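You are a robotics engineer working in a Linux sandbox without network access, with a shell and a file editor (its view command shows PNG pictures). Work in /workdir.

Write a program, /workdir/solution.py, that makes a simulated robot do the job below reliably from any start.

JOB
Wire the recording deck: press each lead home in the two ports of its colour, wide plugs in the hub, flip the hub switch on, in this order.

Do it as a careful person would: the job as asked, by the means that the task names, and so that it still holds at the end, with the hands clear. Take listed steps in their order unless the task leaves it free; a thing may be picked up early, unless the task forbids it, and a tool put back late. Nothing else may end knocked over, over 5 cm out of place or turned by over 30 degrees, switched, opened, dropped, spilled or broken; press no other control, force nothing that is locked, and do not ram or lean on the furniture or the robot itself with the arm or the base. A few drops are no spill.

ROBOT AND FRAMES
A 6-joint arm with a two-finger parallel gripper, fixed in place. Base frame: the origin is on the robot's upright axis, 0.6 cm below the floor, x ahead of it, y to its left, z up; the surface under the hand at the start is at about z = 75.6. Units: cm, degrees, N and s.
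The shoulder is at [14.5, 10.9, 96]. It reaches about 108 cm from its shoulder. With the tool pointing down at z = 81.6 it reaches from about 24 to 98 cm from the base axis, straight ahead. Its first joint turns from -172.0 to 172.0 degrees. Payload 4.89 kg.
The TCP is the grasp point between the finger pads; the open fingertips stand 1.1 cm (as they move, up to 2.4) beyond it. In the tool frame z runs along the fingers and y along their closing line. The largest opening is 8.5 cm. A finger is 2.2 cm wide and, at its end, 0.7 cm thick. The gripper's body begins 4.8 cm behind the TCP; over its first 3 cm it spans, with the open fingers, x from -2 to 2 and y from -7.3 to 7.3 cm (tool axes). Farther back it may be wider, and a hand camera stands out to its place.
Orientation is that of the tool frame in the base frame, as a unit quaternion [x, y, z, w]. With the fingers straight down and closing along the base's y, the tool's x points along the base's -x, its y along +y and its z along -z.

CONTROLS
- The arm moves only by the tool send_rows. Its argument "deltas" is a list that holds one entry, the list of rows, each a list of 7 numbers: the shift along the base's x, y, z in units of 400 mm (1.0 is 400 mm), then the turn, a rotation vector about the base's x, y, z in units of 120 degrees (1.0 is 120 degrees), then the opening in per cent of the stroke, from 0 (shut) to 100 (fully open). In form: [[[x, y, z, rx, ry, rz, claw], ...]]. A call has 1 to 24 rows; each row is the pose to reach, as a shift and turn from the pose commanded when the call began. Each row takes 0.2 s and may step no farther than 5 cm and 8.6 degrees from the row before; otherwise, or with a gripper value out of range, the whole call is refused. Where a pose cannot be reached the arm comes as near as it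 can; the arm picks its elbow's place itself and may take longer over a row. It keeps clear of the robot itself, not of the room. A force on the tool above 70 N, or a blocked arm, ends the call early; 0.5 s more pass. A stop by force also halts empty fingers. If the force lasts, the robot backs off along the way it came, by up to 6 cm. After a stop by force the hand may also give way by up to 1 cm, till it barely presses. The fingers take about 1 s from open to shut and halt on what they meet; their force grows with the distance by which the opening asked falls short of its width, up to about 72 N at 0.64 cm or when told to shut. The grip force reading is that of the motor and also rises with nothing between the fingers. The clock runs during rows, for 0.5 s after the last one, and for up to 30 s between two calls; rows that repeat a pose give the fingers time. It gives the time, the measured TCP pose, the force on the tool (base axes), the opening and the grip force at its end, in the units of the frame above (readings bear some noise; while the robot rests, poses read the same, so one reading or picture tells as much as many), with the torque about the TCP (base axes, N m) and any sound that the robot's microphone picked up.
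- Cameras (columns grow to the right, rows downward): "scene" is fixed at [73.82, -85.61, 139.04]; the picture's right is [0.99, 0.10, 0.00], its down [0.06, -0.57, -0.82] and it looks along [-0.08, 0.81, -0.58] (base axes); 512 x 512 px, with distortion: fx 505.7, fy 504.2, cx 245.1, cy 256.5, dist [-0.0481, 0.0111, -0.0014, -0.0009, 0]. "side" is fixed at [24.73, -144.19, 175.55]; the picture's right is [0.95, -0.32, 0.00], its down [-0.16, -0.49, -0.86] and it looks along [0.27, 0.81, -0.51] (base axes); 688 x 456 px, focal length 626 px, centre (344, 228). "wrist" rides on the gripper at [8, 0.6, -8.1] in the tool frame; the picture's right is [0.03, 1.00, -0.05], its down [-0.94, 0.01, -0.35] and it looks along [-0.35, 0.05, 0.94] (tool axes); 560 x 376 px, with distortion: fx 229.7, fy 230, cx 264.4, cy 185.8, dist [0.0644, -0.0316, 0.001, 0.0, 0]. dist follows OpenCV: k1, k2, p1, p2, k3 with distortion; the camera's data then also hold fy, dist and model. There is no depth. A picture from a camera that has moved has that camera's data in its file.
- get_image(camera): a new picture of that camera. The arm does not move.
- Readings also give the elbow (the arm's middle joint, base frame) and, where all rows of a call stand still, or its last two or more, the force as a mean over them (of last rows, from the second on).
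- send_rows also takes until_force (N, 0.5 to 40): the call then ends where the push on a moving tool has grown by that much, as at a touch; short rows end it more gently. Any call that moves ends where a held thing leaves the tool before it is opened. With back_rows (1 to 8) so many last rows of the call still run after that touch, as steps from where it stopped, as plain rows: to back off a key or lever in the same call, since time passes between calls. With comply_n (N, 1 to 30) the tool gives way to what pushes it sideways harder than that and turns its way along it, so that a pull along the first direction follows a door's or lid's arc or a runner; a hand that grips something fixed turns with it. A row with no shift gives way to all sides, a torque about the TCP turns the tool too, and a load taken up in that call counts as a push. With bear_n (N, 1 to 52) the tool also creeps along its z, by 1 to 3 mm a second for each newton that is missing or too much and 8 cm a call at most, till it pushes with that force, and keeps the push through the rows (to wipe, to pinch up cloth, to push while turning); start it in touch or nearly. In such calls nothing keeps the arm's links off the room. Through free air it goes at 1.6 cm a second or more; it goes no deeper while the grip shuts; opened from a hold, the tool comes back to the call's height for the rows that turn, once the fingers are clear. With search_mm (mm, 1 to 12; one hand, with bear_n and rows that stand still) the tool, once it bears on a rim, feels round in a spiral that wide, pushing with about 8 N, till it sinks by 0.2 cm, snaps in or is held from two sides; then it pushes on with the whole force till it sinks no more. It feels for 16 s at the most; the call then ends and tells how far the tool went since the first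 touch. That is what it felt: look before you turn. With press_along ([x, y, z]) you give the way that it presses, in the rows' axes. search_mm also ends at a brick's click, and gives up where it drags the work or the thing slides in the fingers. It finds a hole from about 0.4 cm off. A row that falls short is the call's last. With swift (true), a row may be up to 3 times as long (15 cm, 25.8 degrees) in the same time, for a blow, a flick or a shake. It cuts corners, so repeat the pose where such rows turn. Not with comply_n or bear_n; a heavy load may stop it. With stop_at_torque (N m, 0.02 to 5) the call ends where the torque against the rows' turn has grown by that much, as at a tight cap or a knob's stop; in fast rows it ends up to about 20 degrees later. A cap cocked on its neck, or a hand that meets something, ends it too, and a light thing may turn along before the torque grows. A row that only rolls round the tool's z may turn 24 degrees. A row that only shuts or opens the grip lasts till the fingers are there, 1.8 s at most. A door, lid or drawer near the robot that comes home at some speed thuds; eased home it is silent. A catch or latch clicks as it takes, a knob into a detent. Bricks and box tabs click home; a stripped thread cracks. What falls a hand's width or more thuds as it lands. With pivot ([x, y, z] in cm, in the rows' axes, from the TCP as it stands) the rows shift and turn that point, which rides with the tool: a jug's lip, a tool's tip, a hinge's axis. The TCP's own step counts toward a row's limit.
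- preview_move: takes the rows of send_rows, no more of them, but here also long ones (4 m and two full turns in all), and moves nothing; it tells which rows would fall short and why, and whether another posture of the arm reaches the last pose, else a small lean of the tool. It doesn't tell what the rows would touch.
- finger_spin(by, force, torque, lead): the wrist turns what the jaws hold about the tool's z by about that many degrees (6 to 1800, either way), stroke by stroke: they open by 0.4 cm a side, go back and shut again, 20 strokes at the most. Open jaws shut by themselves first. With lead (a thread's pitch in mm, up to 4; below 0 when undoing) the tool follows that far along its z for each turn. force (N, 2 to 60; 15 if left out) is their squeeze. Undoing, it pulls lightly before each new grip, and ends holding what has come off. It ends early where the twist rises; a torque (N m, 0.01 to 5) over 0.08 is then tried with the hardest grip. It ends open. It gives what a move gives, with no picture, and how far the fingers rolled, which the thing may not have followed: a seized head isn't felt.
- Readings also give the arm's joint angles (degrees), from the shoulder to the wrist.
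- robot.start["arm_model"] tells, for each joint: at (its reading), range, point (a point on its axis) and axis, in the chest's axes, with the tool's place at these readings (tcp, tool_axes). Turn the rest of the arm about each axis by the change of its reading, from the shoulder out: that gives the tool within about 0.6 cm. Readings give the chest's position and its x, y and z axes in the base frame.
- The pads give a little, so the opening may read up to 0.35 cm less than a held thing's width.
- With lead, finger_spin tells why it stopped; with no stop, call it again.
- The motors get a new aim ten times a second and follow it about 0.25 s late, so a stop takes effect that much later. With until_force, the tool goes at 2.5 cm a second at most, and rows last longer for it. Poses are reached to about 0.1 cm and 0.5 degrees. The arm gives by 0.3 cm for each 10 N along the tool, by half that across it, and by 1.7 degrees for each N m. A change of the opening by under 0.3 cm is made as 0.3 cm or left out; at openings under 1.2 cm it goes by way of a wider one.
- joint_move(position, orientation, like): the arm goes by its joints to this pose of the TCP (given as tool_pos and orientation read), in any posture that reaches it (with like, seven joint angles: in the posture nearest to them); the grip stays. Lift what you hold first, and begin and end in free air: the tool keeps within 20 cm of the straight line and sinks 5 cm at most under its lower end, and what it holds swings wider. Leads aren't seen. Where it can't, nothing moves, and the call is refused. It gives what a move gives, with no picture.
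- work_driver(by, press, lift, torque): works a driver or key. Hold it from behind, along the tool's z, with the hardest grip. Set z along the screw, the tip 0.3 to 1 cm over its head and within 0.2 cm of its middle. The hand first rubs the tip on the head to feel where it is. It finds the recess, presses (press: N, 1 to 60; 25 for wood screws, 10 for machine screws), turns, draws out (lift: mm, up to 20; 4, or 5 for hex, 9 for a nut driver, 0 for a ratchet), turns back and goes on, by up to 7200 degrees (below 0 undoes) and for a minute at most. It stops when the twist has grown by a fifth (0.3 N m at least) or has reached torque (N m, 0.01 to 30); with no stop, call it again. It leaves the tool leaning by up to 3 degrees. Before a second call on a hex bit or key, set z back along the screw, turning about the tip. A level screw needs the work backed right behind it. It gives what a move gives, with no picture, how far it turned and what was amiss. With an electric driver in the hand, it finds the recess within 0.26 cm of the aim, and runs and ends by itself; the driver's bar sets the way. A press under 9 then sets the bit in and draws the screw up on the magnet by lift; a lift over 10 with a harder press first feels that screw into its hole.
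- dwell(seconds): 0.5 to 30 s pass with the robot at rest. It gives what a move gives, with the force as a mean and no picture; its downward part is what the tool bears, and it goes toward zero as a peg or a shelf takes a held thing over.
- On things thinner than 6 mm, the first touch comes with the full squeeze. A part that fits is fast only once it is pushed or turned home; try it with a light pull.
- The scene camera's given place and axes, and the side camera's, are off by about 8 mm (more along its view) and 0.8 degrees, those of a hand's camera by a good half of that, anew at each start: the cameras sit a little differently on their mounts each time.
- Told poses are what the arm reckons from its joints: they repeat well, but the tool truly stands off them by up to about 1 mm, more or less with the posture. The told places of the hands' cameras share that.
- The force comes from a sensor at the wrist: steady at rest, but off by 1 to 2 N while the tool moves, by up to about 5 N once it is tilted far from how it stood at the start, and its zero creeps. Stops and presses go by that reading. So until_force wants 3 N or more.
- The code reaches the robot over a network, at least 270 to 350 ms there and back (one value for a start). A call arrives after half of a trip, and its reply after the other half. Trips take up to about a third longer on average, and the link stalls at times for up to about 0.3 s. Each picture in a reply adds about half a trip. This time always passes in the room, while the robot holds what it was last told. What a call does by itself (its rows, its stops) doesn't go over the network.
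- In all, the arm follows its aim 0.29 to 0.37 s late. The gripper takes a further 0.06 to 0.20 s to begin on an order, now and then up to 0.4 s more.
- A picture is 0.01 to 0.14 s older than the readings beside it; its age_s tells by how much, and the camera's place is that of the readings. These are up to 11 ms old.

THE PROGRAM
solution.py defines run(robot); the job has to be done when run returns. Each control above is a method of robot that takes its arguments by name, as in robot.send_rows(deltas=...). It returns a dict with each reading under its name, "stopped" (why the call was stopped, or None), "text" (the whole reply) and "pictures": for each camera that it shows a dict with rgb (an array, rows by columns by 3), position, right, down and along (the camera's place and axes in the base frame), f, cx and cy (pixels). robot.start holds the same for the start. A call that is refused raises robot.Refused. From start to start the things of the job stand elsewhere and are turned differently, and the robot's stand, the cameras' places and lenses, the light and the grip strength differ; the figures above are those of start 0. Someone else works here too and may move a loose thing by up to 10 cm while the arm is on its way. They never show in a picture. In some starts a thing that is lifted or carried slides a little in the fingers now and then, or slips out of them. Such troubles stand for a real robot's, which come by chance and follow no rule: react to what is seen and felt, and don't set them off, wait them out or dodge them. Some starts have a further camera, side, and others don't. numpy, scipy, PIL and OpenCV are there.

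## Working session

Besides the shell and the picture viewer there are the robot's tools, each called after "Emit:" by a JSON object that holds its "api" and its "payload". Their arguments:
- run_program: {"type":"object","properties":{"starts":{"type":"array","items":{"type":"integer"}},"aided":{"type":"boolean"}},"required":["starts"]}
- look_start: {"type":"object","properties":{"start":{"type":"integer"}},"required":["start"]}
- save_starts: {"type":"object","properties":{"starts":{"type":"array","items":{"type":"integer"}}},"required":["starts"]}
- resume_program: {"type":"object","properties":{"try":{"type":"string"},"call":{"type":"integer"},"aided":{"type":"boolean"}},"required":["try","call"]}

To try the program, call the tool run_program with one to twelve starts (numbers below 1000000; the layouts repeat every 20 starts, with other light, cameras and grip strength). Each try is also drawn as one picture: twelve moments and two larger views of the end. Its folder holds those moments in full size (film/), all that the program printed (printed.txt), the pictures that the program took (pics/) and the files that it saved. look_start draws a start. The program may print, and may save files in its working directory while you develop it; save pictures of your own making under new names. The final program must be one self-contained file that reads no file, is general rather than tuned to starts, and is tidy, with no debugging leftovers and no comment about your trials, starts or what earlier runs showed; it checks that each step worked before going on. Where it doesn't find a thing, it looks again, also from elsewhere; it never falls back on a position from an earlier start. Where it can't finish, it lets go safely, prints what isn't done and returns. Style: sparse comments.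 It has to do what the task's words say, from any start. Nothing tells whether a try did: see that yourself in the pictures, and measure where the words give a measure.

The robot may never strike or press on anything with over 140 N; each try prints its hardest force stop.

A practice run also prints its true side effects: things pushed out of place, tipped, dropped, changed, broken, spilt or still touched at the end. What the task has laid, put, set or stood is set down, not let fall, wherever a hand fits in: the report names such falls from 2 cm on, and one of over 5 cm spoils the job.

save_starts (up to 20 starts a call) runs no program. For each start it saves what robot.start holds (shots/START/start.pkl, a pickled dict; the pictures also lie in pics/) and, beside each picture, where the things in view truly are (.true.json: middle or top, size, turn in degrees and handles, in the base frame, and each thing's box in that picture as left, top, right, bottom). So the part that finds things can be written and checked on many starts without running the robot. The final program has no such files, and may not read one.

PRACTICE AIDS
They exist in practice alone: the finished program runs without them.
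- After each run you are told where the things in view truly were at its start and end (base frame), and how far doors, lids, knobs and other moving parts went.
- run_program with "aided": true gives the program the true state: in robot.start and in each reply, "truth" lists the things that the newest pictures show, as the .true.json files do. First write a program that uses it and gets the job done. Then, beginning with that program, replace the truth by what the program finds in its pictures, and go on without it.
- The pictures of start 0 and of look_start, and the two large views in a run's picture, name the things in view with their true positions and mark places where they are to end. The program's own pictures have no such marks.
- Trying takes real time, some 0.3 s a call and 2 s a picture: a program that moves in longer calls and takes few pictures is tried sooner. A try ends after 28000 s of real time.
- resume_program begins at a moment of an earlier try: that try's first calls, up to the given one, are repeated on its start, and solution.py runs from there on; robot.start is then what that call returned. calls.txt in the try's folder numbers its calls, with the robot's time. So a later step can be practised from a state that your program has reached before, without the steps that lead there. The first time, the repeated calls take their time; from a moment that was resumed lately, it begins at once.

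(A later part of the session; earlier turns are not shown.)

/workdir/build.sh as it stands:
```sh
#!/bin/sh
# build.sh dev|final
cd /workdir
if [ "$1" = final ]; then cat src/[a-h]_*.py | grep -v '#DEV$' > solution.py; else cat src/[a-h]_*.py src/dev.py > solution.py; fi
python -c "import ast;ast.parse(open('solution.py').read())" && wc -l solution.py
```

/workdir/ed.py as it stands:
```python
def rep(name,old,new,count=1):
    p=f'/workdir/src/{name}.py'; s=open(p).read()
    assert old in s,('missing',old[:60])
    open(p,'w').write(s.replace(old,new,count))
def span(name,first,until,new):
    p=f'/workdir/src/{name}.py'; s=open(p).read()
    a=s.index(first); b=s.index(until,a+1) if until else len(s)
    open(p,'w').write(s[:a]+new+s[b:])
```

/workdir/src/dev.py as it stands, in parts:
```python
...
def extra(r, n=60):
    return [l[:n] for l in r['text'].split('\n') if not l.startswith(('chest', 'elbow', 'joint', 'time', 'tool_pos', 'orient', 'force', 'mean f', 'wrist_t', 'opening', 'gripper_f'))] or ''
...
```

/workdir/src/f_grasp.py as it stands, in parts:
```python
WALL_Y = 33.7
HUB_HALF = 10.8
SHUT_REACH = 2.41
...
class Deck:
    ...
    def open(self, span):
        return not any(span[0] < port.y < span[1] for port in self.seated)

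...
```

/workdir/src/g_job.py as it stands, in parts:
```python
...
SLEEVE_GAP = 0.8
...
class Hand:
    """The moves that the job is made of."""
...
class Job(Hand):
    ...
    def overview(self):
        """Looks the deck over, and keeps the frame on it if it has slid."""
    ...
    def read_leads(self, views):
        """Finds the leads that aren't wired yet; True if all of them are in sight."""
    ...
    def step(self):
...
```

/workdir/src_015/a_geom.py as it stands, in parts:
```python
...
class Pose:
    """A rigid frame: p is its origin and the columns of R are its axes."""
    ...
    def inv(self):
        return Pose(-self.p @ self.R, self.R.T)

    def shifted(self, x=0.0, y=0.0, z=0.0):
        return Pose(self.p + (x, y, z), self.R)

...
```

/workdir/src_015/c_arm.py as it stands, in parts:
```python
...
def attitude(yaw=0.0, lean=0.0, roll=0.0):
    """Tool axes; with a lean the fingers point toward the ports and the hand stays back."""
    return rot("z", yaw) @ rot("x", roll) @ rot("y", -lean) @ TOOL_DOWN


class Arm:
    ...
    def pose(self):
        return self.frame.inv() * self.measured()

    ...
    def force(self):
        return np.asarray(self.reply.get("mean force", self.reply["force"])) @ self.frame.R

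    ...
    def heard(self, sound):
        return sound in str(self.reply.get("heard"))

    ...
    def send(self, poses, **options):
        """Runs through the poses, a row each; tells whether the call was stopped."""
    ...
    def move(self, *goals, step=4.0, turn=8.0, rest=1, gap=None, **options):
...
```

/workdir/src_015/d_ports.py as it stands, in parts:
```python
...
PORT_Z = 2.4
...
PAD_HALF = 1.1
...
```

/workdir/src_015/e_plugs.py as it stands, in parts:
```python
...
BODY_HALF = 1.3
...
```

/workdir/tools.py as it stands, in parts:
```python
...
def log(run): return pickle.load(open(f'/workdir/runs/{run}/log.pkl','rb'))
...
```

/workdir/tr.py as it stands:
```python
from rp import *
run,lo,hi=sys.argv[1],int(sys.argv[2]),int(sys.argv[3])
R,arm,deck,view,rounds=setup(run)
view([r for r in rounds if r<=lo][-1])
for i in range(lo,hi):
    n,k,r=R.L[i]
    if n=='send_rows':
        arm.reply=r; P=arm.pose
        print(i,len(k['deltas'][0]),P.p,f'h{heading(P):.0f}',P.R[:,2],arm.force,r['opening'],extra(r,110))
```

```bash
cd /workdir; cat src/x1.py src/x2.py src/x3.py | cut -c1-190; ls runs
```

```text
def run(robot):
    robot=Logger(robot)
    try: go(robot)
    finally: robot.dump()
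def go(robot):
    a=Arm(robot)
    a.frame,c=find_deck([View(robot.start['pictures'][c]) for c in ('scene','wrist')])
    ports,views,n=survey(a)
    sh=Pose((0,ports[3:9,1].mean(),0)); a.frame=a.frame*sh; ports=sh.inv()(ports)
    note(a.frame.p,a.mount.p,ports[:,1],n)
    _pk.dump((a.frame.p,a.frame.R,a.mount_fix.p,a.mount_fix.R),open('cal.pkl','wb'))
    def truth(n):
        T={t['name']:t for t in robot.get_image(camera='wrist')['truth']}
        if n not in T: T={t['name']:t for t in robot.get_image(camera='scene')['truth']}
        t=T[n]; P=a.frame.inv()*Pose(t['centre'],rot('z',t['yaw']+90))*Pose((2.1-t['size'][2]/2,0,0))
        note('  truth',P.p,round(P.yaw),t['tilt'],'in hand',(a.pose*G.inv()).inv()(P.p))
        return P
    G=Pose((-.1,0,-.2),attitude(0,10))*Pose((0,0,-2.4))
    def st(tag):
        r=a.reply; P=a.pose*G.inv()
        note(len(robot.log)-1,tag,P.p-port,Rotation.from_matrix(P.R).as_rotvec(degrees=True).round(1),(np.array(r.get('mean force',r['force']))@a.frame.R).round(1),(np.array(r['wrist_torque'
    first=robot.start['tool_pos'][0]>58
    for name,k,tip in ((('narrow red plug',11,.8),) if first else (('wide yellow plug',7,1.0),('narrow yellow plug',10,.8),('round orange plug',1,1.5))):
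        port=ports[k]
        a.move(Pose((-8,port[1]*.7,12),attitude(0,10)),gap=2.4)
        P=truth(name); P.p[2]=.45
        a.move((P*G).shifted(z=5),(P*G).shifted(z=1.5))
        a.move(P*G,step=.3,until_force=4); st('down')
        a.move(gap=0,rest=3); st('shut'); truth(name)
        a.move((P*G).shifted(x=-2,z=4),Pose(port+(-7,-3*first,2))*G,Pose(port+(-7,-3*first,0))*G,step=2); st('carried'); truth(name)
        if first:
            a.move(Pose(port+(-7,2.5,0))*G,step=.2,until_force=3); st('wall'); robot.get_image(camera='side')
            a.move(Pose(port+(-7,-1,0))*G)
            trials=[(0,0,r) for r in (14,10,7,4)]
        else: trials=[(.3,0,0),(.2,0,0),(-.2,0,0),(0,.3,0),(0,-.3,0),(0,.2,0),(0,-.2,0),(.1,0,0),(0,.1,0),(0,-.1,0),(0,0,0)]
        for dy,dz,r in trials:
            at=lambda x:Pose(port+(x-1.3,dy,dz),rot('x',r))*G
            a.move(Pose((-tip-1.9,*(a.pose*G.inv()).p[1:]),(a.pose*G.inv()).R)*G,at(-tip-.5),step=.5)
            a.move(at(0.3),step=.15,until_force=5); st(f'try {dy} {dz} {r}')
        truth(name)
        for i in range(9):
            a.move((a.frame.inv()*a.aim).shifted(x=.15),rest=2); st('push')
            if (np.array(a.reply['force'])@a.frame.R)[0]<-42: break
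        truth(name)
        a.move(at(0)); st('relax')
        a.move(gap=2.4,rest=3); st('open')
        a.move(at(-.5).shifted(z=6)); truth(name)

def _run(robot):
    arm = Arm.__new__(Arm); arm.robot = robot; arm.reply = robot.start
    arm.frame = Pose((86.74, -17.97, 76.77), rot('z', -13.1)); arm.aim = arm.measured(); arm.gap = 0
    home = arm.pose.shifted(x=1.2)
    def go(x, z, **o):
        arm.move(home.shifted(x=x, z=z), step=0.2, rest=2, **o)
        print(f'{x:.2f} {z:.2f}', arm.pose.p - home.p, arm.force, np.array(arm.reply['wrist_torque']) @ arm.frame.R, arm.reply['opening'], extra(arm.reply))
        return 'snap' in str(arm.reply.get('heard'))
    x = -0.65
    for d in (0.8, 1.2, 1.8, 2.6, 3.6):
        while True:
            go(x, 0)
            if -arm.force[0] > 3: break
            x += 0.2
        x = x + arm.force[0] / 20
        print('contact', x)
        go(x - 0.2, 0)
        arm.send([home.shifted(x=x + e) for e in (d, 0.5, 0.5)])
        print('JAB', d, arm.pose.p - home.p, arm.force, extra(arm.reply))
        if 'snap' in str(arm.reply.get('heard')): break
    robot.get_image(camera='wrist')

def _run(robot):
    arm = Arm(robot)
    arm.frame, _ = find_deck([View(robot.start["pictures"][c]) for c in ("scene", "wrist")])
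    ports = read_ports(arm)
    job = Job(arm, Deck(arm.frame, ports)); deck = job.deck
    register(job)
    for colour, y in [('green', -36), ('blue', -27.5), ('yellow', 19), ('red', 26.5), ('orange', -19.5), ('white', -11.5), ('green', 11), (None, 0)]:
        views = [mask_fixtures(v, deck) for v in job.look_from(OVERVIEW)]
        note(f'round 0 call {ncalls()}', colour, y)
        plugs = find_plugs(views, ports); show_round(job, views, plugs)
        if not colour: break
        mine = [p for p in plugs if p.colour == colour]
        if not mine: continue
        cord = cord_points(top_maps(views)[colour], mine)
        far = cord[distance_to(mine, cord).argmax()]
        close = job.look_from([(far[0], min(far[1], 25), 18)])[0]
        grasp, angle = plan_bight(mine, far, close, deck)
        note('  bight', far, distance_to(mine, far), grasp.cost, angle)
        if not grasp.tool: continue
        job.route(grasp.tool.shifted(z=5.5), gap=grasp.gap, rest=2)
        arm.move(grasp.tool.shifted(z=1.2), step=1, rest=0); arm.move(grasp.tool, step=0.25, until_force=5)
        note('   landed', arm.pose.p - grasp.tool.p, extra(arm.reply))
        arm.move(gap=0, rest=3)
        arm.move(grasp.tool.shifted(z=25), step=1.5, rest=2)
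        note('   up', arm.reply['opening'], arm.force, extra(arm.reply))
        hold = Pose((*grasp.tool((0, 0, SHUT_REACH))[:2], 0), rot('z', angle)).inv() * grasp.tool
        job.route(Pose((-20, y, 25)) * hold, step=2.5, rest=0)
        arm.move(Pose((-4, y, 25)) * hold, step=1.5, rest=5)
        robot.get_image(camera='scene')
        arm.move(*[Pose((x, y, z)) * hold for x, z in [(-4, 22), (-7, 20.5), (-12, 18), (-18, 14), (-23, 7), (-25.5, 1)]], step=1, rest=0)
        arm.move(Pose((-25.5, y, 0.2)) * hold, step=.3, until_force=5)
        note('   down', arm.reply['opening'], arm.force, extra(arm.reply))
        job.release()
002_start0
003_start0
003_start11
003_start12
003_start3
003_start9
004_start0
004_start9
006_start0
006_start9
007_start0
007_start1
007_start10
007_start2
007_start3
007_start5
007_start6
007_start8
008_start0
009_start0
010_start0
011_start0
012_start0
012_start1
013_start0
013_start1
013_start10
013_start2
013_start3
013_start5
013_start6
013_start8
014_start1
015_start0
015_start1
015_start3
015_start4
015_start5
015_start6
015_start7
015_start8
016_start0
017_start0
018_start0
018_start1
018_start13
018_start3
018_start4
018_start7
018_start8
018_start9
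```

```bash
cd /workdir; head -c 500 e4.py e5.py; echo; cat src/x4.py | cut -c1-170; for r in 008_start0 009_start0 010_start0 011_start0; do echo $r; head -c 1500 runs/$r/printed.txt; done
```

```text
==> e4.py <==
from ed import *
rep('f_plan','''    contact = np.array([[touch(one, two) for one in leads] for two in leads], float)
''','''    contact = np.array([[touch(one, two) for one in leads] for two in leads])
''')
rep('f_plan','''    return distance_to(one.cord, two.cord).min() < 0.45
''','''    """How far two leads lie across each other, from 0 to 1."""
    return (distance_to(one.cord, two.cord).min() < 0.45) * ramp(shared(one.lane, two.lane), 0.5, 3.5)
''')
rep('f_plan','1.5 * encloses','2.5 * encl
==> e5.py <==
from ed import *
rep('f_plan','''    return ramp(shared(lane, span), -11, -15)''','''    return ramp(shared(lane, span), -2, -14)''')
rep('f_plan','np.maximum(remote(lanes, spans), 0.8','np.maximum(1.6 * remote(lanes, spans), 0.8')
rep('g_job','remote(lead.lane, span) > 0.5','remote(lead.lane, span) > 0.75')


def _run(robot):
    arm = Arm.__new__(Arm); arm.robot = robot; arm.reply = robot.start
    arm.aim = arm.measured(); arm.gap = 0
    one = abs(arm.aim.p[2] - 80) < 0.5
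    arm.frame = Pose((77.51, -12.36, 75.43), rot('z', -7.643)) if one else Pose((86.73, -17.97, 76.73), rot('z', -13.144))
    name, y = ('narrow yellow plug', 21.02) if one else ('narrow green plug', 14.5)
    def tell(s, look=True):
        t = ''
        if look:
            r = robot.get_image(camera='wrist')
            for q in r['truth']:
                if q['name'] == name:
                    P = arm.frame.inv() * Pose(q['centre'], rot('z', q['yaw'] + 90)) * Pose((2.1 - q['size'][2] / 2, 0, 0)); t += f"plug {P.p - (-1.35, y, 2.4)} {P.yaw:.0
                if 'panel' in q['name']: t += f" panel {q.get('centre')} {q['yaw']}"
        print(s, arm.pose((-1.1, 0, 2.41)) - (0, y, 0), arm.force, np.array(arm.reply['wrist_torque']) @ arm.frame.R, arm.reply['opening'], extra(arm.reply), t)
    tell('start')
    arm.move(arm.pose, rest=2); tell('relax')
    arm.move(gap=2.0, rest=4); tell('open')
    arm.move(rest=10); tell('wait')
    def at(x, z, lean): return Pose((x, y, z), attitude(0, lean)) * Pose((1.1, 0, -2.41))
    arm.move(at(-3.7, 2.0, 0), at(-3.7, 0.5, 0), step=0.5); tell('behind')
    arm.move(gap=0.8, rest=4); tell('narrow')
    arm.move(at(-2.8, 0.4, 0), step=0.1, until_force=4); tell('touch')
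    x = arm.pose((-1.1, 0, 2.41))[0]
    arm.move(at(x, -0.7, 0), step=0.2, rest=2); tell('down')
    for lean in (-3, -6, -9, -12, -15, -18):
        arm.move(at(x, -0.7, lean), turn=1.5, rest=2); tell(f'lean {lean}')
        if arm.heard('snap'): break
008_start0
-0.65 0.00 [-0.63  0.05 -0.08] [-0.36 -0.22 -0.92] [ 0.06  0.01 -0.01] 1.28 
-0.25 0.00 [-0.42  0.07 -0.08] [-4.68 -0.08  0.51] [ 0.04 -0.01 -0.01] 1.28 
-0.10 0.00 [-0.34  0.07 -0.07] [-7.74 -0.7   1.27] [ 0.01  0.09 -0.04] 1.28 
-0.10 -0.20 [-0.32  0.06 -0.09] [-8.53 -0.54  3.89] [ 0.01 -0.01 -0.03] 1.28 
-0.10 -0.40 [-0.32  0.06 -0.1 ] [-8.98 -0.45  6.  ] [-0.01 -0.02 -0.04] 1.28 
0.10 -0.40 [-0.2   0.06 -0.08] [-12.79  -1.96   7.39] [-0.02 -0.   -0.04] 1.28 
0.30 -0.40 [ 0.17  0.04 -0.09] [-9.55 -0.66  6.87] [-0.05 -0.11 -0.03] 1.28 ['heard: snap']
009_start0
-0.65 0.00 [-0.63  0.05 -0.08] [-0.36 -0.22 -0.92] [ 0.06  0.01 -0.01] 1.28 
-0.25 0.00 [-0.42  0.07 -0.08] [-4.68 -0.08  0.51] [ 0.04 -0.01 -0.01] 1.28 
-0.10 0.00 [-0.34  0.07 -0.07] [-7.74 -0.7   1.27] [ 0.01  0.09 -0.04] 1.28 
-0.10 -0.60 [-0.27  0.06 -0.1 ] [-10.51  -0.58   9.2 ] [-0.06 -0.12 -0.05] 1.28 
-0.10 -1.20 [-0.21  0.07 -0.36] [-9.27 -1.87 16.15] [-0.   -0.26 -0.06] 1.28 
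0.00 -1.20 [-0.2   0.04 -0.41] [-12.31  -1.01  15.4 ] [-0.05 -0.24 -0.07] 1.28 
0.10 -1.20 [-0.19  0.04 -0.44] [-15.34  -1.86  14.77] [-0.06 -0.12 -0.06] 1.28 
0.20 -1.20 [-0.08  0.09 -0.54] [-15.56  -2.58  13.19] [-0.11 -0.14 -0.1 ] 1.28 
0.30 -1.20 [ 0.02  0.08 -0.62] [-14.69  -2.76  11.28] [ 0.03 -0.17 -0.09] 1.28 
0.40 -1.20 [ 0.03  0.08 -0.62] [-15.29  -2.32  10.7 ] [-0.1  -0.11 -0.13] 1.28 
0.50 -1.20 [ 0.24  0.08 -0.69] [-15.58  -3.    10.79] [-0.06 -0.1  -0.12] 1.28 
0.70 -1.20 [ 0.37  0.09 -0.69] [-14.16  -1.2   10.32] [-0.1  -0.09 -0.13] 1.28 
1.00 -1.20 [ 0.73  0.09 -0.78] [-14.29  -1.38   9.75] [-0.07 -0.05 -0.12] 1.28 
1.30 -1.20 [ 1.04  0.07 -0.79] [-13.26  -0.89   8.07] [-0.13 -0.   -0.14] 1.28 
1.30 -0.60 [ 1.05  0.06 -0.77] [-9.43 -1.02 -0.32] [-0.13  0.2  -0.09] 1.28 
1.60 -0.60 [ 1.34  0.08 -0.78] [-8.83 -0.65 -2.13] [-0.07  0.15 -0.07] 1.28 
1.60 0.00 [ 1.35  0.07 -0.77] [ -6.43  -0.47 -10.59] [-0.07  0.31 -0.04] 1.28 
1.90 0.00 [ 1.55  0.06 -0.76] [ -6.21   0.02 -10.23] [ 0.01  0.31 -0.02] 1.28 
1.90 -2.00 [ 1.67  0.1  -0.96] [-16.81  -2.2   19.63] [-0.2  -0.22 -0.12] 1.32010_start0
-0.65 0.00 [-0.63  0.05 -0.08] [-0.36 -0.22 -0.91] [ 0.03 -0.   -0.02] 1.28 
-0.25 0.00 [-0.42  0.07 -0.08] [-4.68 -0.07  0.51] [ 0.04 -0.01 -0.02] 1.28 
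-0.10 0.00 [-0.34  0.07 -0.07] [-7.74 -0.7   1.27] [ 0.01  0.09 -0.04] 1.28 
open [-3.21 21.11  1.89] [-0.17 -0.11 -0.19] [ 0.03 -0.03 -0.01] 1.84 
back [-5.06 21.13  0.3 ] [-0.02  0.1  -0.2 ] [-0.01 -0.03 -0.03] 1.84 
narrow [-5.07 21.14  0.31] [-0.26  0.32 -0.07] [ 0.04 -0.1  -0.01] 1.32 
touch [-4.51 21.11  0.3 ] [-0.8   0.33 -0.3 ] [-0.04 -0.09 -0.04] 1.32 ['stopped in row 9: the force on the tool changed by as much a']
0 [-4.51 21.12  0.3 ] [-1.77  0.45  5.27] [-0.09 -0.1  -0.04] 1.32 
-0.3 [-4.51 21.12  0.29] [-3.21  0.29 10.51] [-0.11 -0.1  -0.04] 1.32 
-0.6 [-4.5  21.11  0.29] [-4.84  0.12 15.69] [-0.17 -0.16 -0.05] 1.32 
15 [-4.51 21.13  0.35] [-8.16  0.63 19.09] [-0.13 -0.08 -0.02] 1.32 
12 [-4.55 21.09  0.42] [-7.64  0.22 18.9 ] [-0.11 -0.12 -0.04] 1.32 
9 [-4.58 21.09  0.48] [-9.05 -0.47 20.78] [-0.04 -0.1  -0.07] 1.32 
6 [-4.56 21.08  0.55] [-9.97 -1.69 21.72] [-0.06 -0.04 -0.16] 1.32 
3 [-4.51 21.16  0.86] [-8.9  -1.42 26.78] [-0.09 -0.06 -0.04] 0.88 ['stopped in row 4: the held thing left the tool; the commande']
0 [-4.48 21.14  0.86] [-9.01 -0.06 29.34] [-0.03  0.1  -0.02] 0.92 
-3 [-4.44 21.12  0.96] [-9.74 -0.81 32.67] [-0.11 -0.1  -0.02] 0.92 
011_start0
-0.65 0.00 [-0.63  0.05 -0.08] [-0.36 -0.22 -0.91] [ 0.03 -0.   -0.02] 1.28 
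-0.45 0.00 [-0.47  0.07 -0.09] [-2.85  0.43 -0.02] [ 0.02 -0.01  0.  ] 1.28 
-0.25 0.00 [-0.4   0.05 -0.08] [-5.16 -0.04  0.94] [ 0.04 -0.    0.  ] 1.28 
contact -0.5082477426245033
-0.71 0.00 [-0.7   0.09 -0.08] [-0.14 -0.4  -0.58] [ 0.05 -0.02 -0.01] 1.28 
JAB 0.8 [-0.18  0.06 -0.07] [-8.21 -0.88  1.1 ] 
-0.51 0.00 [-0.53  0.05 -0.07] [-0.08 -0.36 -1.91] [ 0.04  0.08 -0.02] 1.28 
-0.31 0.00 [-0.39  0.02 -0.08] [-3.43 -0.1  -0.45] [ 0.04 -0.   -0.02] 1.28 
contact -0.4795818495802371
-0.68 0.00 [-0.65  0.06 -0.02] [ 0.11 -0.03 -0.28] [ 0.    0.   -0.03] 1.28 
JAB 1.2 [ 0.    0.04 -0.08] [ 0.66  0.26 -1.  ] 
-0.48 0.00 [-0.45  0.03 -0.09] [-0.23 -0.11 -1.09] [-0.02  0.01 -0.02] 1.28 
-0.28 0.00 [-0.34 -0.02 -0.1 ] [-1.55  0.57  0.15] [-0.    0.02 -0.01] 1.28 
-0.08 0.00 [-0.22 -0.01 -0.08] [-4.87  0.4   0.48] [0.03 0.05 0.  ] 1.28 
contact -0.32291678437666227
-0.52 0.00 [-0.5  -0.   -0.05] [-0.16 -0.21 -0.49] [ 0.07 -0.05 -0.03] 1.28 
JAB 1.8 [ 0.38  0.03 -0.1 ] [ 7.82  0.38 -2.9 ] ['heard: snap']
```

```bash
cd /workdir; python - <<'E'
from tools import *
L=log('018_start3')
for i in range(388,446):
    n,k,r=L[i]
    if 'truth' in r and i<410:
        print(i,[t['name'] for t in r['truth']])
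        T=r['truth']
for t in T:
    if 'plug' not in t['name'] and 'lead' not in t['name']: print(t)
print([t for t in T if 'narrow red' in t['name']])
E
python tr.py 018_start3 396 414
```

```text
388 ['red lead', 'wide red plug', 'narrow red plug', 'yellow lead', 'wide yellow plug', 'narrow yellow plug', 'green lead', 'wide green plug', 'narrow green plug', 'white lead', 'wide white plug', 'narrow white plug', 'orange lead', 'round orange plug', 'round orange plug', 'blue lead']
391 ['red lead', 'wide red plug', 'narrow red plug', 'yellow lead', 'wide yellow plug', 'narrow yellow plug', 'green lead', 'wide green plug', 'narrow green plug', 'white lead', 'wide white plug', 'narrow white plug', 'orange lead', 'round orange plug', 'round orange plug', 'blue lead']
398 ['red lead', 'wide red plug', 'narrow red plug', 'yellow lead', 'wide yellow plug', 'narrow yellow plug', 'green lead', 'wide green plug', 'narrow green plug', 'white lead', 'wide white plug', 'narrow white plug', 'orange lead', 'round orange plug', 'round orange plug', 'blue lead']
[{'name': 'narrow red plug', 'centre': [25.4, 73.5, 79.7], 'size': [1.3, 0.9, 4.2], 'yaw': 135.0, 'tilt': 90, 'foot_top_z': [79.3, 80.2]}]
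396 8 [-7.73  2.09  6.58] h-1 [ 0.14  0.   -0.99] [ 0.78  0.07 -0.4 ] 1.29 
397 14 [-8.67 24.93  6.63] h-0 [ 0.14 -0.   -0.99] [ 0.61 -0.41  0.09] 1.29 
399 18 [-3.28 27.42  4.57] h-0 [ 0.14 -0.   -0.99] [0.21 0.07 0.2 ] 1.29 
400 5 [-2.77 27.46  4.55] h-0 [ 0.14 -0.   -0.99] [ 0.28  0.09 -0.  ] 1.29 
401 4 [-2.49 27.5   4.56] h-0 [ 0.13  0.   -0.99] [-3.28 -0.69  0.59] 1.29 
402 4 [-2.29 27.52  4.57] h-0 [ 0.13  0.   -0.99] [-8.72 -0.59  1.24] 1.29 
403 4 [-1.96 27.52  4.58] h-0 [ 0.13  0.   -0.99] [-8.82 -0.29  2.11] 1.29 
404 2 [-1.95 27.51  4.58] h-0 [ 0.13  0.   -0.99] [-0.42  0.43  0.3 ] 1.29 
405 3 [-1.95 27.51  4.58] h-0 [ 0.13  0.   -0.99] [0.04 0.06 0.07] 1.96 
406 8 [-4.31 27.44  4.3 ] h-0 [ 0. -0. -1.] [0.99 0.14 0.4 ] 1.96 
407 4 [-4.31 27.44  4.29] h-0 [ 0. -0. -1.] [0.86 0.04 0.36] 0.73 
408 7 [-4.33 27.48  2.73] h-0 [ 0. -0. -1.] [0.64 0.07 0.9 ] 0.73 
409 16 [-3.79 27.47  2.59] h-0 [-0. -0. -1.] [-1.77  0.08 -0.2 ] 0.73 ['stopped in row 10: the force on the tool changed by as much as was asked; the commanded pose now lies on the r']
410 8 [-3.79 27.49  2.39] h-0 [ 0.  0. -1.] [-7.24 -2.32 24.82] 0.73 
411 5 [-3.69 27.5   2.41] h-0 [-0.03  0.   -1.  ] [-9.09 -3.33 22.72] 0.73 
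412 5 [-3.62 27.48  2.46] h0 [-0.09  0.   -1.  ] [-12.05  -3.2   23.68] 0.73 
413 4 [-3.55 27.48  2.5 ] h0 [-0.14  0.   -0.99] [-15.05  -5.35  24.87] 0.73 
```

```bash
cd /workdir; cat > src/x7.py <<'E'

SLACK, WIDE_OPEN, DOWN, JAB = 0, 0.7, 0, 0
def _tell(self, port, s):
    arm = self.arm
    r = arm.robot.get_image(camera='wrist'); t = ''
    for q in r['truth']:
        P = arm.frame.inv()(q['centre'])
        if q['name'] == f'{port.kind.name} {port.colour} plug' and abs(P[1] - port.y) < 4:
            t = f"plug {P - (0, port.y, 0)} yaw {(q['yaw'] - arm.frame.yaw) % 180 - 90:.0f} tilt {q['tilt'] - 90}"
    print(s, arm.pose((-1.1, 0, 2.41)) - (0, port.y, 0), arm.force.round(0), arm.reply['opening'], extra(arm.reply, 18), t)
def _lever(self, port, middle):
    arm, latched = self.arm, self.arm.latched
    edge = Pose((-PAD_HALF, 0, SHUT_REACH))
    def stance(x, z, lean=0.0):
        return Pose((x, port.y, z), attitude(0, lean)) * edge.inv()
    behind = middle - BODY_HALF - 0.7
    _tell(self, port, 'released')
    arm.move(rest=10); _tell(self, port, 'wait')
    arm.move(stance(behind, PORT_Z - 0.5), step=0.4, until_force=7); _tell(self, port, 'back')
    arm.move(gap=SLEEVE_GAP, rest=4); _tell(self, port, 'narrow')
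    arm.move(stance(behind, 0.3), step=0.3, until_force=6); _tell(self, port, 'down')
    arm.move(stance(behind + 1.5, 0.3), step=0.1, until_force=6); _tell(self, port, 'touch')
    x = (arm.pose * edge).p[0]
    for lean in range(0, -13, -3):
        arm.move(stance(x, -1.4, lean), step=0.3, turn=1.5, rest=2); _tell(self, port, lean)
        if arm.latched > latched: break
Hand.lever = _lever
_push = Hand.push
def push2(self, home, tip):
    r = _push(self, home, tip)
    port = min(self.deck.ports, key=lambda p: abs(p.y - home.p[1])); _tell(self, port, 'pushed'); return r
Hand.push = push2
def experiment(job):
    job.read_leads(job.overview()); job.step()
E
python mkres.py x7 3 018_start4:196 018_start3:388 018_start1:297
```

```text
1806 solution.py
```

Emit:
{"api": "resume_program", "payload": {"try": "018_start4", "call": 195, "aided": true}}

```text
start 4: the program ran to its end; ended at 535 s after 53 calls; force stops 0; side effects: rd panel is still touched; rd green b is still touched; picture: runs/019_start4/film.png
truly, at the start (base frame, cm): red lead middle [60.5, 23.1, 77.1]; wide red plug middle [67.6, 33.0, 77.4], turned -44.0 degrees; narrow red plug middle [72.4, 20.9, 77.4], turned -92.0 degrees; yellow lead middle [51.7, 52.3, 77.1]; wide yellow plug middle [63.0, 55.3, 77.4], turned -79.0 degrees; narrow yellow plug middle [61.7, 52.1, 77.4], turned -73.0 degrees; green lead middle [60.6, 9.2, 77.4]; wide green plug middle [71.6, 6.8, 77.4], turned -119.0 degrees; narrow green plug middle [68.8, 1.6, 77.4], turned -124.0 degrees; white lead middle [55.8, 33.6, 77.1]; wide white plug middle [64.1, 39.0, 77.4], turned -77.0 degrees; narrow white plug middle [67.6, 35.9, 77.4], turned -72.0 degrees; orange lead middle [60.2,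 11.5, 77.2]; round orange plug middle [69.5, 14.7, 77.5], turned -85.0 degrees; round orange plug middle [72.2, 13.5, 77.5], turned -75.0 degrees; blue lead middle [53.1, 45.6, 77.2]
truly, at the end (base frame, cm): red lead middle [65.1, 3.0, 77.3]; wide red plug middle [76.2, 1.7, 77.4], turned 106.0 degrees; narrow red plug middle [74.7, 9.9, 77.4], turned 108.0 degrees; yellow lead middle [52.5, 52.9, 77.1]; wide yellow plug middle [63.5, 55.6, 77.4], turned -81.0 degrees; narrow yellow plug middle [63.2, 50.9, 77.4], turned -87.0 degrees; green lead middle [56.6, 41.1, 77.3]; wide green plug middle [65.9, 35.9, 77.4], turned 88.0 degrees; narrow green plug middle [68.3, 45.3, 78.8], turned 103.0 degrees; white lead middle [59.0, 16.5, 77.1]; wide white plug middle [68.1, 22.8, 77.4], turned -77.0 degrees; narrow white plug middle [70.7, 16.2, 77.4], turned -73.0 degrees; orange lead middle [49.8, 53.4, 77.4]; round orange plug middle [59.0, 49.5, 77.5], turned 82.0 degrees; round orange plug middle [62.1, 52.5, 77.5], turned 79.0 degrees; blue lead middle [62.9, 1.1, 77.2]
pushed [-0.39 -0.    2.37] [-9.  0.  0.] 1.27  plug [-1.15  0.05  2.31] yaw 0 tilt 0
released [-0.39 -0.    2.38] [-0.  0. -0.] 1.99  plug [-1.15  0.05  2.21] yaw -1 tilt 3
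wait [-0.39 -0.    2.37] [-0.  0. -0.] 1.99  plug [-1.15  0.05  2.21] yaw -1 tilt 3
back [-3.15 -0.07  1.88] [1. 0. 0.] 1.99  plug [-1.15  0.05  2.21] yaw -1 tilt 3
narrow [-3.15 -0.07  1.87] [0. 0. 0.] 0.8  plug [-1.15  0.05  2.21] yaw -1 tilt 3
down [-3.16 -0.07  0.26] [1. 1. 0.] 0.8  plug [-1.15  0.05  2.01] yaw -1 tilt 10
touch [-2.52 -0.03  0.19] [-1. -0. -0.] 0.8 ['stopped in row 11:'] plug [-1.15  0.05  1.91] yaw -1 tilt 11
0 [-2.49  0.01 -0.03] [-8. -2. 26.] 0.84  plug [-1.15  0.05  1.81] yaw -1 tilt 15
-3 [-2.47 -0.02 -0.04] [-10.  -3.  25.] 0.84  plug [-1.15  0.05  1.81] yaw -1 tilt 16
-6 [-2.53 -0.02 -0.05] [-15.  -4.  26.] 0.8  plug [-1.05  0.02  1.81] yaw -1 tilt 16
-9 [-2.53  0.01 -0.02] [-15.  -4.  26.] 0.8  plug [-0.93  0.09  1.81] yaw -1 tilt 16
-12 [-2.63  0.01 -0.04] [-15.  -4.  27.] 0.8  plug [-0.93  0.09  1.81] yaw -2 tilt 17
```

Emit:
{"api": "resume_program", "payload": {"try": "018_start3", "call": 387, "aided": true}}

```text
start 3: the program ran to its end; ended at 973 s after 53 calls; force stops 0; side effects: rd panel is still touched; rd red b is still touched; picture: runs/020_start3/film.png
truly, at the start (base frame, cm): red lead middle [41.6, 45.8, 75.5]; wide red plug middle [47.0, 55.7, 75.7], turned -45.0 degrees; narrow red plug middle [49.9, 52.7, 75.7], turned -44.0 degrees; yellow lead middle [19.1, 74.0, 75.4]; wide yellow plug middle [29.5, 78.1, 75.7], turned -112.0 degrees; narrow yellow plug middle [29.8, 71.0, 75.7], turned -100.0 degrees; green lead middle [57.9, 30.9, 75.5]; wide green plug middle [58.2, 41.0, 75.7], turned -36.0 degrees; narrow green plug middle [65.9, 40.3, 75.7], turned -11.0 degrees; white lead middle [36.1, 54.5, 75.7]; wide white plug middle [44.8, 62.7, 75.8], turned -18.0 degrees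; narrow white plug middle [42.5, 59.8, 75.7], turned -36.0 degrees; orange lead middle [47.5, 40.2, 75.5]; round orange plug middle [53.4, 50.8, 75.8], turned -39.0 degrees; round orange plug middle [58.4, 43.8, 75.8], turned -65.0 degrees; blue lead middle [30.3, 62.2, 75.5]
truly, at the end (base frame, cm): red lead middle [27.2, 64.1, 75.6]; wide red plug middle [40.6, 54.9, 75.7], turned 84.0 degrees; narrow red plug middle [28.5, 80.3, 76.7], turned 136.0 degrees; yellow lead middle [30.8, 64.0, 77.0]; wide yellow plug middle [44.5, 64.6, 77.6], turned 134.0 degrees; narrow yellow plug middle [33.2, 75.8, 77.7], turned 135.0 degrees; green lead middle [31.3, 63.1, 76.6]; wide green plug middle [42.1, 67.0, 77.6], turned 134.0 degrees; narrow green plug middle [37.8, 71.2, 77.6], turned 135.0 degrees; white lead middle [47.5, 38.0, 75.5]; wide white plug middle [54.4, 48.2, 75.7], turned -22.0 degrees; narrow white plug middle [56.6, 41.2, 75.7], turned -42.0 degrees; orange lead middle [53.3, 31.8, 75.6]; round orange plug middle [59.0, 41.8, 75.8], turned -46.0 degrees; round orange plug middle [63.7, 37.1, 75.8], turned -51.0 degrees; blue lead middle [56.2, 30.3, 75.5]
pushed [-0.48  0.05  2.38] [-8. -0. -1.] 1.29  plug [-1.38  0.03  2.39] yaw 1 tilt 0
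released [-0.43  0.05  2.43] [ 0. -0. -0.] 1.96  plug [-1.31 -0.19  2.29] yaw 6 tilt 2
wait [-0.43  0.05  2.43] [ 0. -0. -0.] 1.96  plug [-1.31 -0.19  2.29] yaw 6 tilt 2
back [-3.12 -0.02  1.94] [ 1. -0.  0.] 1.96  plug [-1.31 -0.33  2.19] yaw 9 tilt 5
narrow [-3.12 -0.02  1.94] [1. 0. 0.] 0.73  plug [-1.31 -0.04  2.19] yaw 3 tilt 6
down [-3.05 -0.03  0.39] [1. 0. 1.] 0.73  plug [-1.24 -0.12  1.69] yaw 2 tilt 20
touch [-2.56  0.    0.31] [-1.  0. -1.] 0.73 ['stopped in row 10:'] plug [-1.24  0.03  1.59] yaw 1 tilt 23
0 [-2.5   0.01 -0.01] [-7. -2. 25.] 0.73  plug [-1.17 -0.05  1.39] yaw 1 tilt 28
-3 [-2.52 -0.   -0.03] [-9. -3. 25.] 0.73  plug [-1.17 -0.05  1.39] yaw 1 tilt 28
-6 [-2.54  0.01 -0.02] [-10.  -4.  25.] 0.73  plug [-1.17 -0.05  1.39] yaw 1 tilt 29
-9 [-2.55 -0.01 -0.03] [-11.  -3.  25.] 0.73  plug [-1.1   0.02  1.39] yaw 1 tilt 29
-12 [-2.61  0.02 -0.04] [-14.  -4.  27.] 0.73  plug [-1.1   0.02  1.39] yaw 1 tilt 30
```

```bash
cd /workdir; cat ed.py; python - <<'E'
import re
t=open('src/x7.py').read()
a=t.index("    _tell(self, port, 'released')"); b=t.index("Hand.lever = _lever")
t=t[:a]+'''    wide, aside = 2.4 if abs(port.y) < HUB_HALF else 3.4, -0.5 * (port.y > WALL_Y - 7)
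    arm.move(stance(behind, PORT_Z).shifted(y=aside), step=0.4, until_force=7, gap=wide); _tell(self, port, 'back')
    arm.move(stance(behind, 0.15).shifted(y=aside), step=0.3, until_force=5); _tell(self, port, 'down')
    arm.move(stance(behind, (arm.pose * edge).p[2] + 0.1), gap=SLEEVE_GAP, rest=4); _tell(self, port, 'narrow')
    arm.move(stance(behind, -0.4), step=0.1, until_force=4); _tell(self, port, 'floor')
    z = (arm.pose * edge).p[2] + 0.08
    arm.move(stance(behind, z), stance(behind + 1.5, z), step=0.1, until_force=6); _tell(self, port, 'touch')
    x = (arm.pose * edge).p[0]
    for lean in range(0, -13, -3):
        arm.move(stance(x, z - 1.5, lean), step=0.3, turn=1.5, rest=2); _tell(self, port, lean)
        if arm.latched > latched: break
'''+t[b:]
open('src/x7.py','w').write(t)
E
python mkres.py x7 3 018_start4:196 018_start3:388 018_start1:297
```

```text
def rep(name,old,new,count=1):
    p=f'/workdir/src/{name}.py'; s=open(p).read()
    assert old in s,('missing',old[:60])
    open(p,'w').write(s.replace(old,new,count))
def span(name,first,until,new):
    p=f'/workdir/src/{name}.py'; s=open(p).read()
    a=s.index(first); b=s.index(until,a+1) if until else len(s)
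    open(p,'w').write(s[:a]+new+s[b:])
1806 solution.py
```

Emit:
{"api": "resume_program", "payload": {"try": "018_start4", "call": 195, "aided": true}}

```text
start 4: the program ran to its end; ended at 536 s after 53 calls; force stops 0; side effects: rd panel is still touched; rd green b is still touched; picture: runs/021_start4/film.png
truly, at the start (base frame, cm): red lead middle [60.5, 23.1, 77.1]; wide red plug middle [67.6, 33.0, 77.4], turned -44.0 degrees; narrow red plug middle [72.4, 20.9, 77.4], turned -92.0 degrees; yellow lead middle [51.7, 52.3, 77.1]; wide yellow plug middle [63.0, 55.3, 77.4], turned -79.0 degrees; narrow yellow plug middle [61.7, 52.1, 77.4], turned -73.0 degrees; green lead middle [60.6, 9.2, 77.4]; wide green plug middle [71.6, 6.8, 77.4], turned -119.0 degrees; narrow green plug middle [68.8, 1.6, 77.4], turned -124.0 degrees; white lead middle [55.8, 33.6, 77.1]; wide white plug middle [64.1, 39.0, 77.4], turned -77.0 degrees; narrow white plug middle [67.6, 35.9, 77.4], turned -72.0 degrees; orange lead middle [60.2, 11.5, 77.2]; round orange plug middle [69.5, 14.7, 77.5], turned -85.0 degrees; round orange plug middle [72.2, 13.5, 77.5], turned -75.0 degrees; blue lead middle [53.1, 45.6, 77.2]
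truly, at the end (base frame, cm): red lead middle [65.1, 3.2, 77.3]; wide red plug middle [76.2, 1.8, 77.4], turned 106.0 degrees; narrow red plug middle [74.8, 10.0, 77.4], turned 108.0 degrees; yellow lead middle [53.1, 53.2, 77.1]; wide yellow plug middle [64.1, 55.8, 77.4], turned -82.0 degrees; narrow yellow plug middle [63.8, 51.1, 77.4], turned -88.0 degrees; green lead middle [57.1, 41.4, 77.6]; wide green plug middle [66.4, 36.1, 77.4], turned 87.0 degrees; narrow green plug middle [69.0, 45.4, 79.1], turned 104.0 degrees; white lead middle [59.2, 16.7, 77.1]; wide white plug middle [68.4, 22.9, 77.4], turned -76.0 degrees; narrow white plug middle [70.9, 16.3, 77.4], turned -74.0 degrees; orange lead middle [50.3, 53.8, 77.4]; round orange plug middle [59.5, 49.8, 77.5], turned 81.0 degrees; round orange plug middle [62.7, 52.7, 77.5], turned 78.0 degrees; blue lead middle [62.9, 1.3, 77.2]
pushed [0.16 0.04 2.37] [-8. -0.  0.] 1.27  plug [-0.64  0.01  2.31] yaw 0 tilt 0
back [-2.66  0.    2.41] [1. 0. 0.] 3.4  plug [-0.64  0.01  2.31] yaw 0 tilt 1
down [-2.63  0.    0.18] [ 0. -0.  0.] 3.4  plug [-0.64  0.01  2.31] yaw 0 tilt 1
narrow [-2.65  0.03  0.29] [0. 0. 0.] 0.8  plug [-0.64  0.01  2.31] yaw 0 tilt 1
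floor [-2.65  0.01 -0.03] [ 1. -0.  1.] 0.8 ['stopped in row 7: '] plug [-0.64  0.01  2.21] yaw 0 tilt 4
touch [-1.94  0.05 -0.02] [-1. -0. -0.] 0.8 ['stopped in row 11:'] plug [-0.64  0.01  2.11] yaw 0 tilt 5
0 [-1.93  0.03 -0.03] [-9.  1. 26.] 0.76  plug [-0.64  0.01  2.11] yaw 0 tilt 5
-3 [-1.94  0.04 -0.04] [-12.  -0.  27.] 0.76  plug [-0.52  0.08  2.11] yaw -1 tilt 5
-6 [-1.92  0.02 -0.04] [-11.   0.  26.] 0.76  plug [-0.42  0.06  2.11] yaw -1 tilt 5
-9 [-1.91  0.05 -0.03] [-9. -0. 27.] 0.76 ['heard: snap'] plug [-0.23  0.01  2.11] yaw -1 tilt 6
```

Emit:
{"api": "resume_program", "payload": {"try": "018_start3", "call": 387, "aided": true}}

```text
start 3: the program ran to its end; ended at 971 s after 52 calls; force stops 0; side effects: rd panel is still touched; rd red b is still touched; rd red is still touched; picture: runs/022_start3/film.png
truly, at the start (base frame, cm): red lead middle [41.6, 45.8, 75.5]; wide red plug middle [47.0, 55.7, 75.7], turned -45.0 degrees; narrow red plug middle [49.9, 52.7, 75.7], turned -44.0 degrees; yellow lead middle [19.1, 74.0, 75.4]; wide yellow plug middle [29.5, 78.1, 75.7], turned -112.0 degrees; narrow yellow plug middle [29.8, 71.0, 75.7], turned -100.0 degrees; green lead middle [57.9, 30.9, 75.5]; wide green plug middle [58.2, 41.0, 75.7], turned -36.0 degrees; narrow green plug middle [65.9, 40.3, 75.7], turned -11.0 degrees; white lead middle [36.1, 54.5, 75.7]; wide white plug middle [44.8, 62.7, 75.8], turned -18.0 degrees; narrow white plug middle [42.5, 59.8, 75.7], turned -36.0 degrees; orange lead middle [47.5, 40.2, 75.5]; round orange plug middle [53.4, 50.8, 75.8], turned -39.0 degrees; round orange plug middle [58.4, 43.8, 75.8], turned -65.0 degrees; blue lead middle [30.3, 62.2, 75.5]
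truly, at the end (base frame, cm): red lead middle [27.2, 64.3, 75.8]; wide red plug middle [40.7, 55.0, 75.7], turned 84.0 degrees; narrow red plug middle [28.6, 80.4, 77.3], turned 136.0 degrees; yellow lead middle [31.0, 64.2, 77.0]; wide yellow plug middle [44.6, 64.8, 77.6], turned 134.0 degrees; narrow yellow plug middle [33.4, 76.0, 77.7], turned 135.0 degrees; green lead middle [31.4, 63.3, 76.6]; wide green plug middle [42.2, 67.2, 77.6], turned 134.0 degrees; narrow green plug middle [37.9, 71.4, 77.6], turned 134.0 degrees; white lead middle [47.5, 38.1, 75.5]; wide white plug middle [54.4, 48.3, 75.7], turned -23.0 degrees; narrow white plug middle [56.6, 41.3, 75.7], turned -43.0 degrees; orange lead middle [53.3, 31.9, 75.6]; round orange plug middle [59.0, 41.9, 75.8], turned -46.0 degrees; round orange plug middle [63.7, 37.1, 75.8], turned -51.0 degrees; blue lead middle [56.2, 30.4, 75.5]
pushed [-0.41  0.05  2.31] [-8. -1.  1.] 1.29  plug [-1.24  0.03  2.19] yaw 1 tilt 4
back [-3.09 -0.41  2.42] [ 1.  0. -0.] 3.36  plug [-1.17 -0.47  2.19] yaw 14 tilt 6
down [-3.08 -0.39  0.18] [ 0. -0.  1.] 3.36  plug [-1.17 -0.47  2.19] yaw 16 tilt 6
narrow [-3.12  0.05  0.27] [ 0. -0.  0.] 0.73  plug [-1.24  0.03  2.09] yaw 1 tilt 6
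floor [-3.12  0.05 -0.02] [ 1. -0.  1.] 0.73 ['stopped in row 7: '] plug [-1.24  0.03  2.09] yaw 1 tilt 8
touch [-2.55  0.03 -0.02] [-1.  0.  0.] 0.73 ['stopped in row 11:'] plug [-1.24  0.03  1.99] yaw 1 tilt 10
0 [-2.56  0.04 -0.03] [-8. -3. 25.] 0.73  plug [-1.24  0.03  1.99] yaw 1 tilt 10
-3 [-2.55  0.03 -0.01] [-13.  -3.  25.] 0.73  plug [-1.24  0.03  1.99] yaw 1 tilt 10
-6 [-2.66  0.04 -0.02] [-14.  -4.  25.] 0.73  plug [-1.24  0.03  1.99] yaw 1 tilt 10
-9 [-2.7   0.05 -0.  ] [-16.  -3.  26.] 0.73  plug [-1.1   0.03  1.99] yaw 1 tilt 10
-12 [-2.67  0.05 -0.03] [-17.  -4.  27.] 0.73  plug [-0.96  0.02  1.99] yaw 1 tilt 11
```

```bash
cd /workdir; cat > src/x8.py <<'E'

def _tell(self, port, s):
    arm = self.arm
    r = arm.robot.get_image(camera='wrist'); t = ''; ref = []
    for q in r['truth']:
        P = arm.frame.inv()(q['centre'])
        if q['name'] == f'{port.kind.name} {port.colour} plug' and abs(P[1] - port.y) < 4:
            t = f"plug {P - (0, port.y, 0)} yaw {(q['yaw'] - arm.frame.yaw) % 180 - 90:.0f} tilt {q['tilt'] - 90}"
        elif 'plug' in q['name'] and port.colour not in q['name'] and abs(P[1] - port.y) < 15: ref.append(P[0])
    print(s, arm.pose((-1.1, 0, 2.41)) - (0, port.y, 0), arm.force.round(0), arm.reply['opening'], extra(arm.reply, 18), t, f'ref {np.mean(ref):.2f}')
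def push2(self, home, tip):
    arm = self.arm
    port = min(self.deck.ports, key=lambda p: abs(p.y - home.p[1]))
    for depth in (-0.65, -0.3):
        arm.move(home.shifted(x=depth), step=0.2, rest=2)
    onset = arm.pose.p[0] - home.p[0] + arm.force[0] / 30
    _tell(self, port, f'onset {onset:.2f}')
    for jab in (1.4, 2.0, 2.8):
        arm.move(home.shifted(x=onset, z=-0.3), step=0.2, rest=2); _tell(self, port, 'ready')
        arm.send([home.shifted(x=onset + x, z=-0.3) for x in (jab, 0.8, 0.8)]); _tell(self, port, f'jab {jab}')
        if arm.heard('snap'): break
        onset = arm.pose.p[0] - home.p[0] + arm.force[0] / 30
    raise LookupError
Hand.push = push2
def experiment(job):
    job.read_leads(job.overview()); job.step()
E
python mkres.py x8 3 018_start4:196 018_start3:388 018_start1:297
```

```text
1806 solution.py
```

Emit:
{"api": "resume_program", "payload": {"try": "018_start4", "call": 195, "aided": true}}

```text
start 4: the program ran to its end; ended at 511 s after 40 calls; force stops 0; side effects: rd green b is still touched; picture: runs/023_start4/film.png
truly, at the start (base frame, cm): red lead middle [60.5, 23.1, 77.1]; wide red plug middle [67.6, 33.0, 77.4], turned -44.0 degrees; narrow red plug middle [72.4, 20.9, 77.4], turned -92.0 degrees; yellow lead middle [51.7, 52.3, 77.1]; wide yellow plug middle [63.0, 55.3, 77.4], turned -79.0 degrees; narrow yellow plug middle [61.7, 52.1, 77.4], turned -73.0 degrees; green lead middle [60.6, 9.2, 77.4]; wide green plug middle [71.6, 6.8, 77.4], turned -119.0 degrees; narrow green plug middle [68.8, 1.6, 77.4], turned -124.0 degrees; white lead middle [55.8, 33.6, 77.1]; wide white plug middle [64.1, 39.0, 77.4], turned -77.0 degrees; narrow white plug middle [67.6, 35.9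, 77.4], turned -72.0 degrees; orange lead middle [60.2, 11.5, 77.2]; round orange plug middle [69.5, 14.7, 77.5], turned -85.0 degrees; round orange plug middle [72.2, 13.5, 77.5], turned -75.0 degrees; blue lead middle [53.1, 45.6, 77.2]
truly, at the end (base frame, cm): red lead middle [65.3, 4.2, 77.3]; wide red plug middle [76.3, 2.1, 77.4], turned 102.0 degrees; narrow red plug middle [75.3, 10.4, 77.4], turned 105.0 degrees; yellow lead middle [54.0, 54.6, 77.1]; wide yellow plug middle [65.0, 55.9, 77.4], turned -90.0 degrees; narrow yellow plug middle [64.5, 51.0, 77.4], turned -98.0 degrees; green lead middle [58.2, 41.9, 77.7]; wide green plug middle [67.8, 36.0, 77.4], turned 81.0 degrees; narrow green plug middle [69.8, 45.6, 79.1], turned 105.0 degrees; white lead middle [59.8, 17.8, 77.1]; wide white plug middle [69.2, 23.4, 77.4], turned -78.0 degrees; narrow white plug middle [71.5, 16.7, 77.4], turned -79.0 degrees; orange lead middle [51.1, 55.3, 77.4]; round orange plug middle [59.9, 49.7, 77.5], turned 69.0 degrees; round orange plug middle [62.8, 52.8, 77.5], turned 68.0 degrees; blue lead middle [62.9, 2.4, 77.2]
onset -0.73 [-1.12  0.03  2.37] [-7.  0.  0.] 1.27  plug [-1.88  0.03  2.31] yaw 0 tilt 0 ref -5.94
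ready [-1.24  0.07  2.33] [-0.  0.  4.] 1.27  plug [-1.97  0.06  2.31] yaw 0 tilt 1 ref -5.94
jab 1.4 [-0.34  0.04  2.34] [2. 1. 3.] 1.27  plug [-1.15  0.05  2.31] yaw 0 tilt 1 ref -5.51
ready [-0.34  0.04  2.34] [-5.  0.  6.] 1.27  plug [-1.15  0.05  2.31] yaw 0 tilt 0 ref -5.51
jab 2.0 [0.52 0.04 2.04] [ 1.  0. -0.] 1.27  plug [-0.23  0.01  2.01] yaw 0 tilt 0 ref -4.81
ready [0.51 0.04 2.04] [ 1.  1. -0.] 1.27  plug [-0.23  0.01  2.01] yaw 0 tilt 0 ref -4.81
jab 2.8 [1.37 0.   2.09] [ 1.  1. -0.] 1.27  plug [ 0.6  -0.01  2.11] yaw 0 tilt 0 ref -4.18
EXC
```

Emit:
{"api": "resume_program", "payload": {"try": "018_start3", "call": 387, "aided": true}}

```text
start 3: the program ran to its end; ended at 940 s after 32 calls; force stops 0; side effects: rd red b is still touched; picture: runs/024_start3/film.png
truly, at the start (base frame, cm): red lead middle [41.6, 45.8, 75.5]; wide red plug middle [47.0, 55.7, 75.7], turned -45.0 degrees; narrow red plug middle [49.9, 52.7, 75.7], turned -44.0 degrees; yellow lead middle [19.1, 74.0, 75.4]; wide yellow plug middle [29.5, 78.1, 75.7], turned -112.0 degrees; narrow yellow plug middle [29.8, 71.0, 75.7], turned -100.0 degrees; green lead middle [57.9, 30.9, 75.5]; wide green plug middle [58.2, 41.0, 75.7], turned -36.0 degrees; narrow green plug middle [65.9, 40.3, 75.7], turned -11.0 degrees; white lead middle [36.1, 54.5, 75.7]; wide white plug middle [44.8, 62.7, 75.8], turned -18.0 degrees; narrow white plug middle [42.5, 59.8, 75.7], turned -36.0 degrees; orange lead middle [47.5, 40.2, 75.5]; round orange plug middle [53.4, 50.8, 75.8], turned -39.0 degrees; round orange plug middle [58.4, 43.8, 75.8], turned -65.0 degrees; blue lead middle [30.3, 62.2, 75.5]
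truly, at the end (base frame, cm): red lead middle [27.0, 64.0, 76.2]; wide red plug middle [40.5, 54.7, 75.7], turned 85.0 degrees; narrow red plug middle [28.4, 80.2, 77.6], turned 136.0 degrees; yellow lead middle [30.7, 63.9, 77.0]; wide yellow plug middle [44.4, 64.5, 77.6], turned 134.0 degrees; narrow yellow plug middle [33.1, 75.6, 77.7], turned 136.0 degrees; green lead middle [31.2, 62.9, 76.6]; wide green plug middle [42.0, 66.9, 77.6], turned 136.0 degrees; narrow green plug middle [37.6, 71.1, 77.7], turned 135.0 degrees; white lead middle [47.5, 37.8, 75.5]; wide white plug middle [54.3, 48.2, 75.7], turned -21.0 degrees; narrow white plug middle [56.6, 41.1, 75.7], turned -41.0 degrees; orange lead middle [53.4, 31.7, 75.6]; round orange plug middle [59.0, 41.8, 75.8], turned -45.0 degrees; round orange plug middle [63.8, 37.1, 75.8], turned -51.0 degrees; blue lead middle [56.2, 30.2, 75.5]
onset -0.59 [-1.13 -0.03  2.34] [-5. -0. -0.] 1.29  plug [-1.88 -0.04  2.39] yaw -0 tilt 0 ref -1.33
ready [-1.19 -0.03  2.31] [0. 0. 4.] 1.29  plug [-1.95 -0.11  2.29] yaw -0 tilt 1 ref -1.33
jab 1.4 [-0.53  0.03  2.34] [-3.  2.  5.] 1.29 ['heard: snap'] plug [-1.24  0.03  2.29] yaw 1 tilt 1 ref -1.23
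EXC
```

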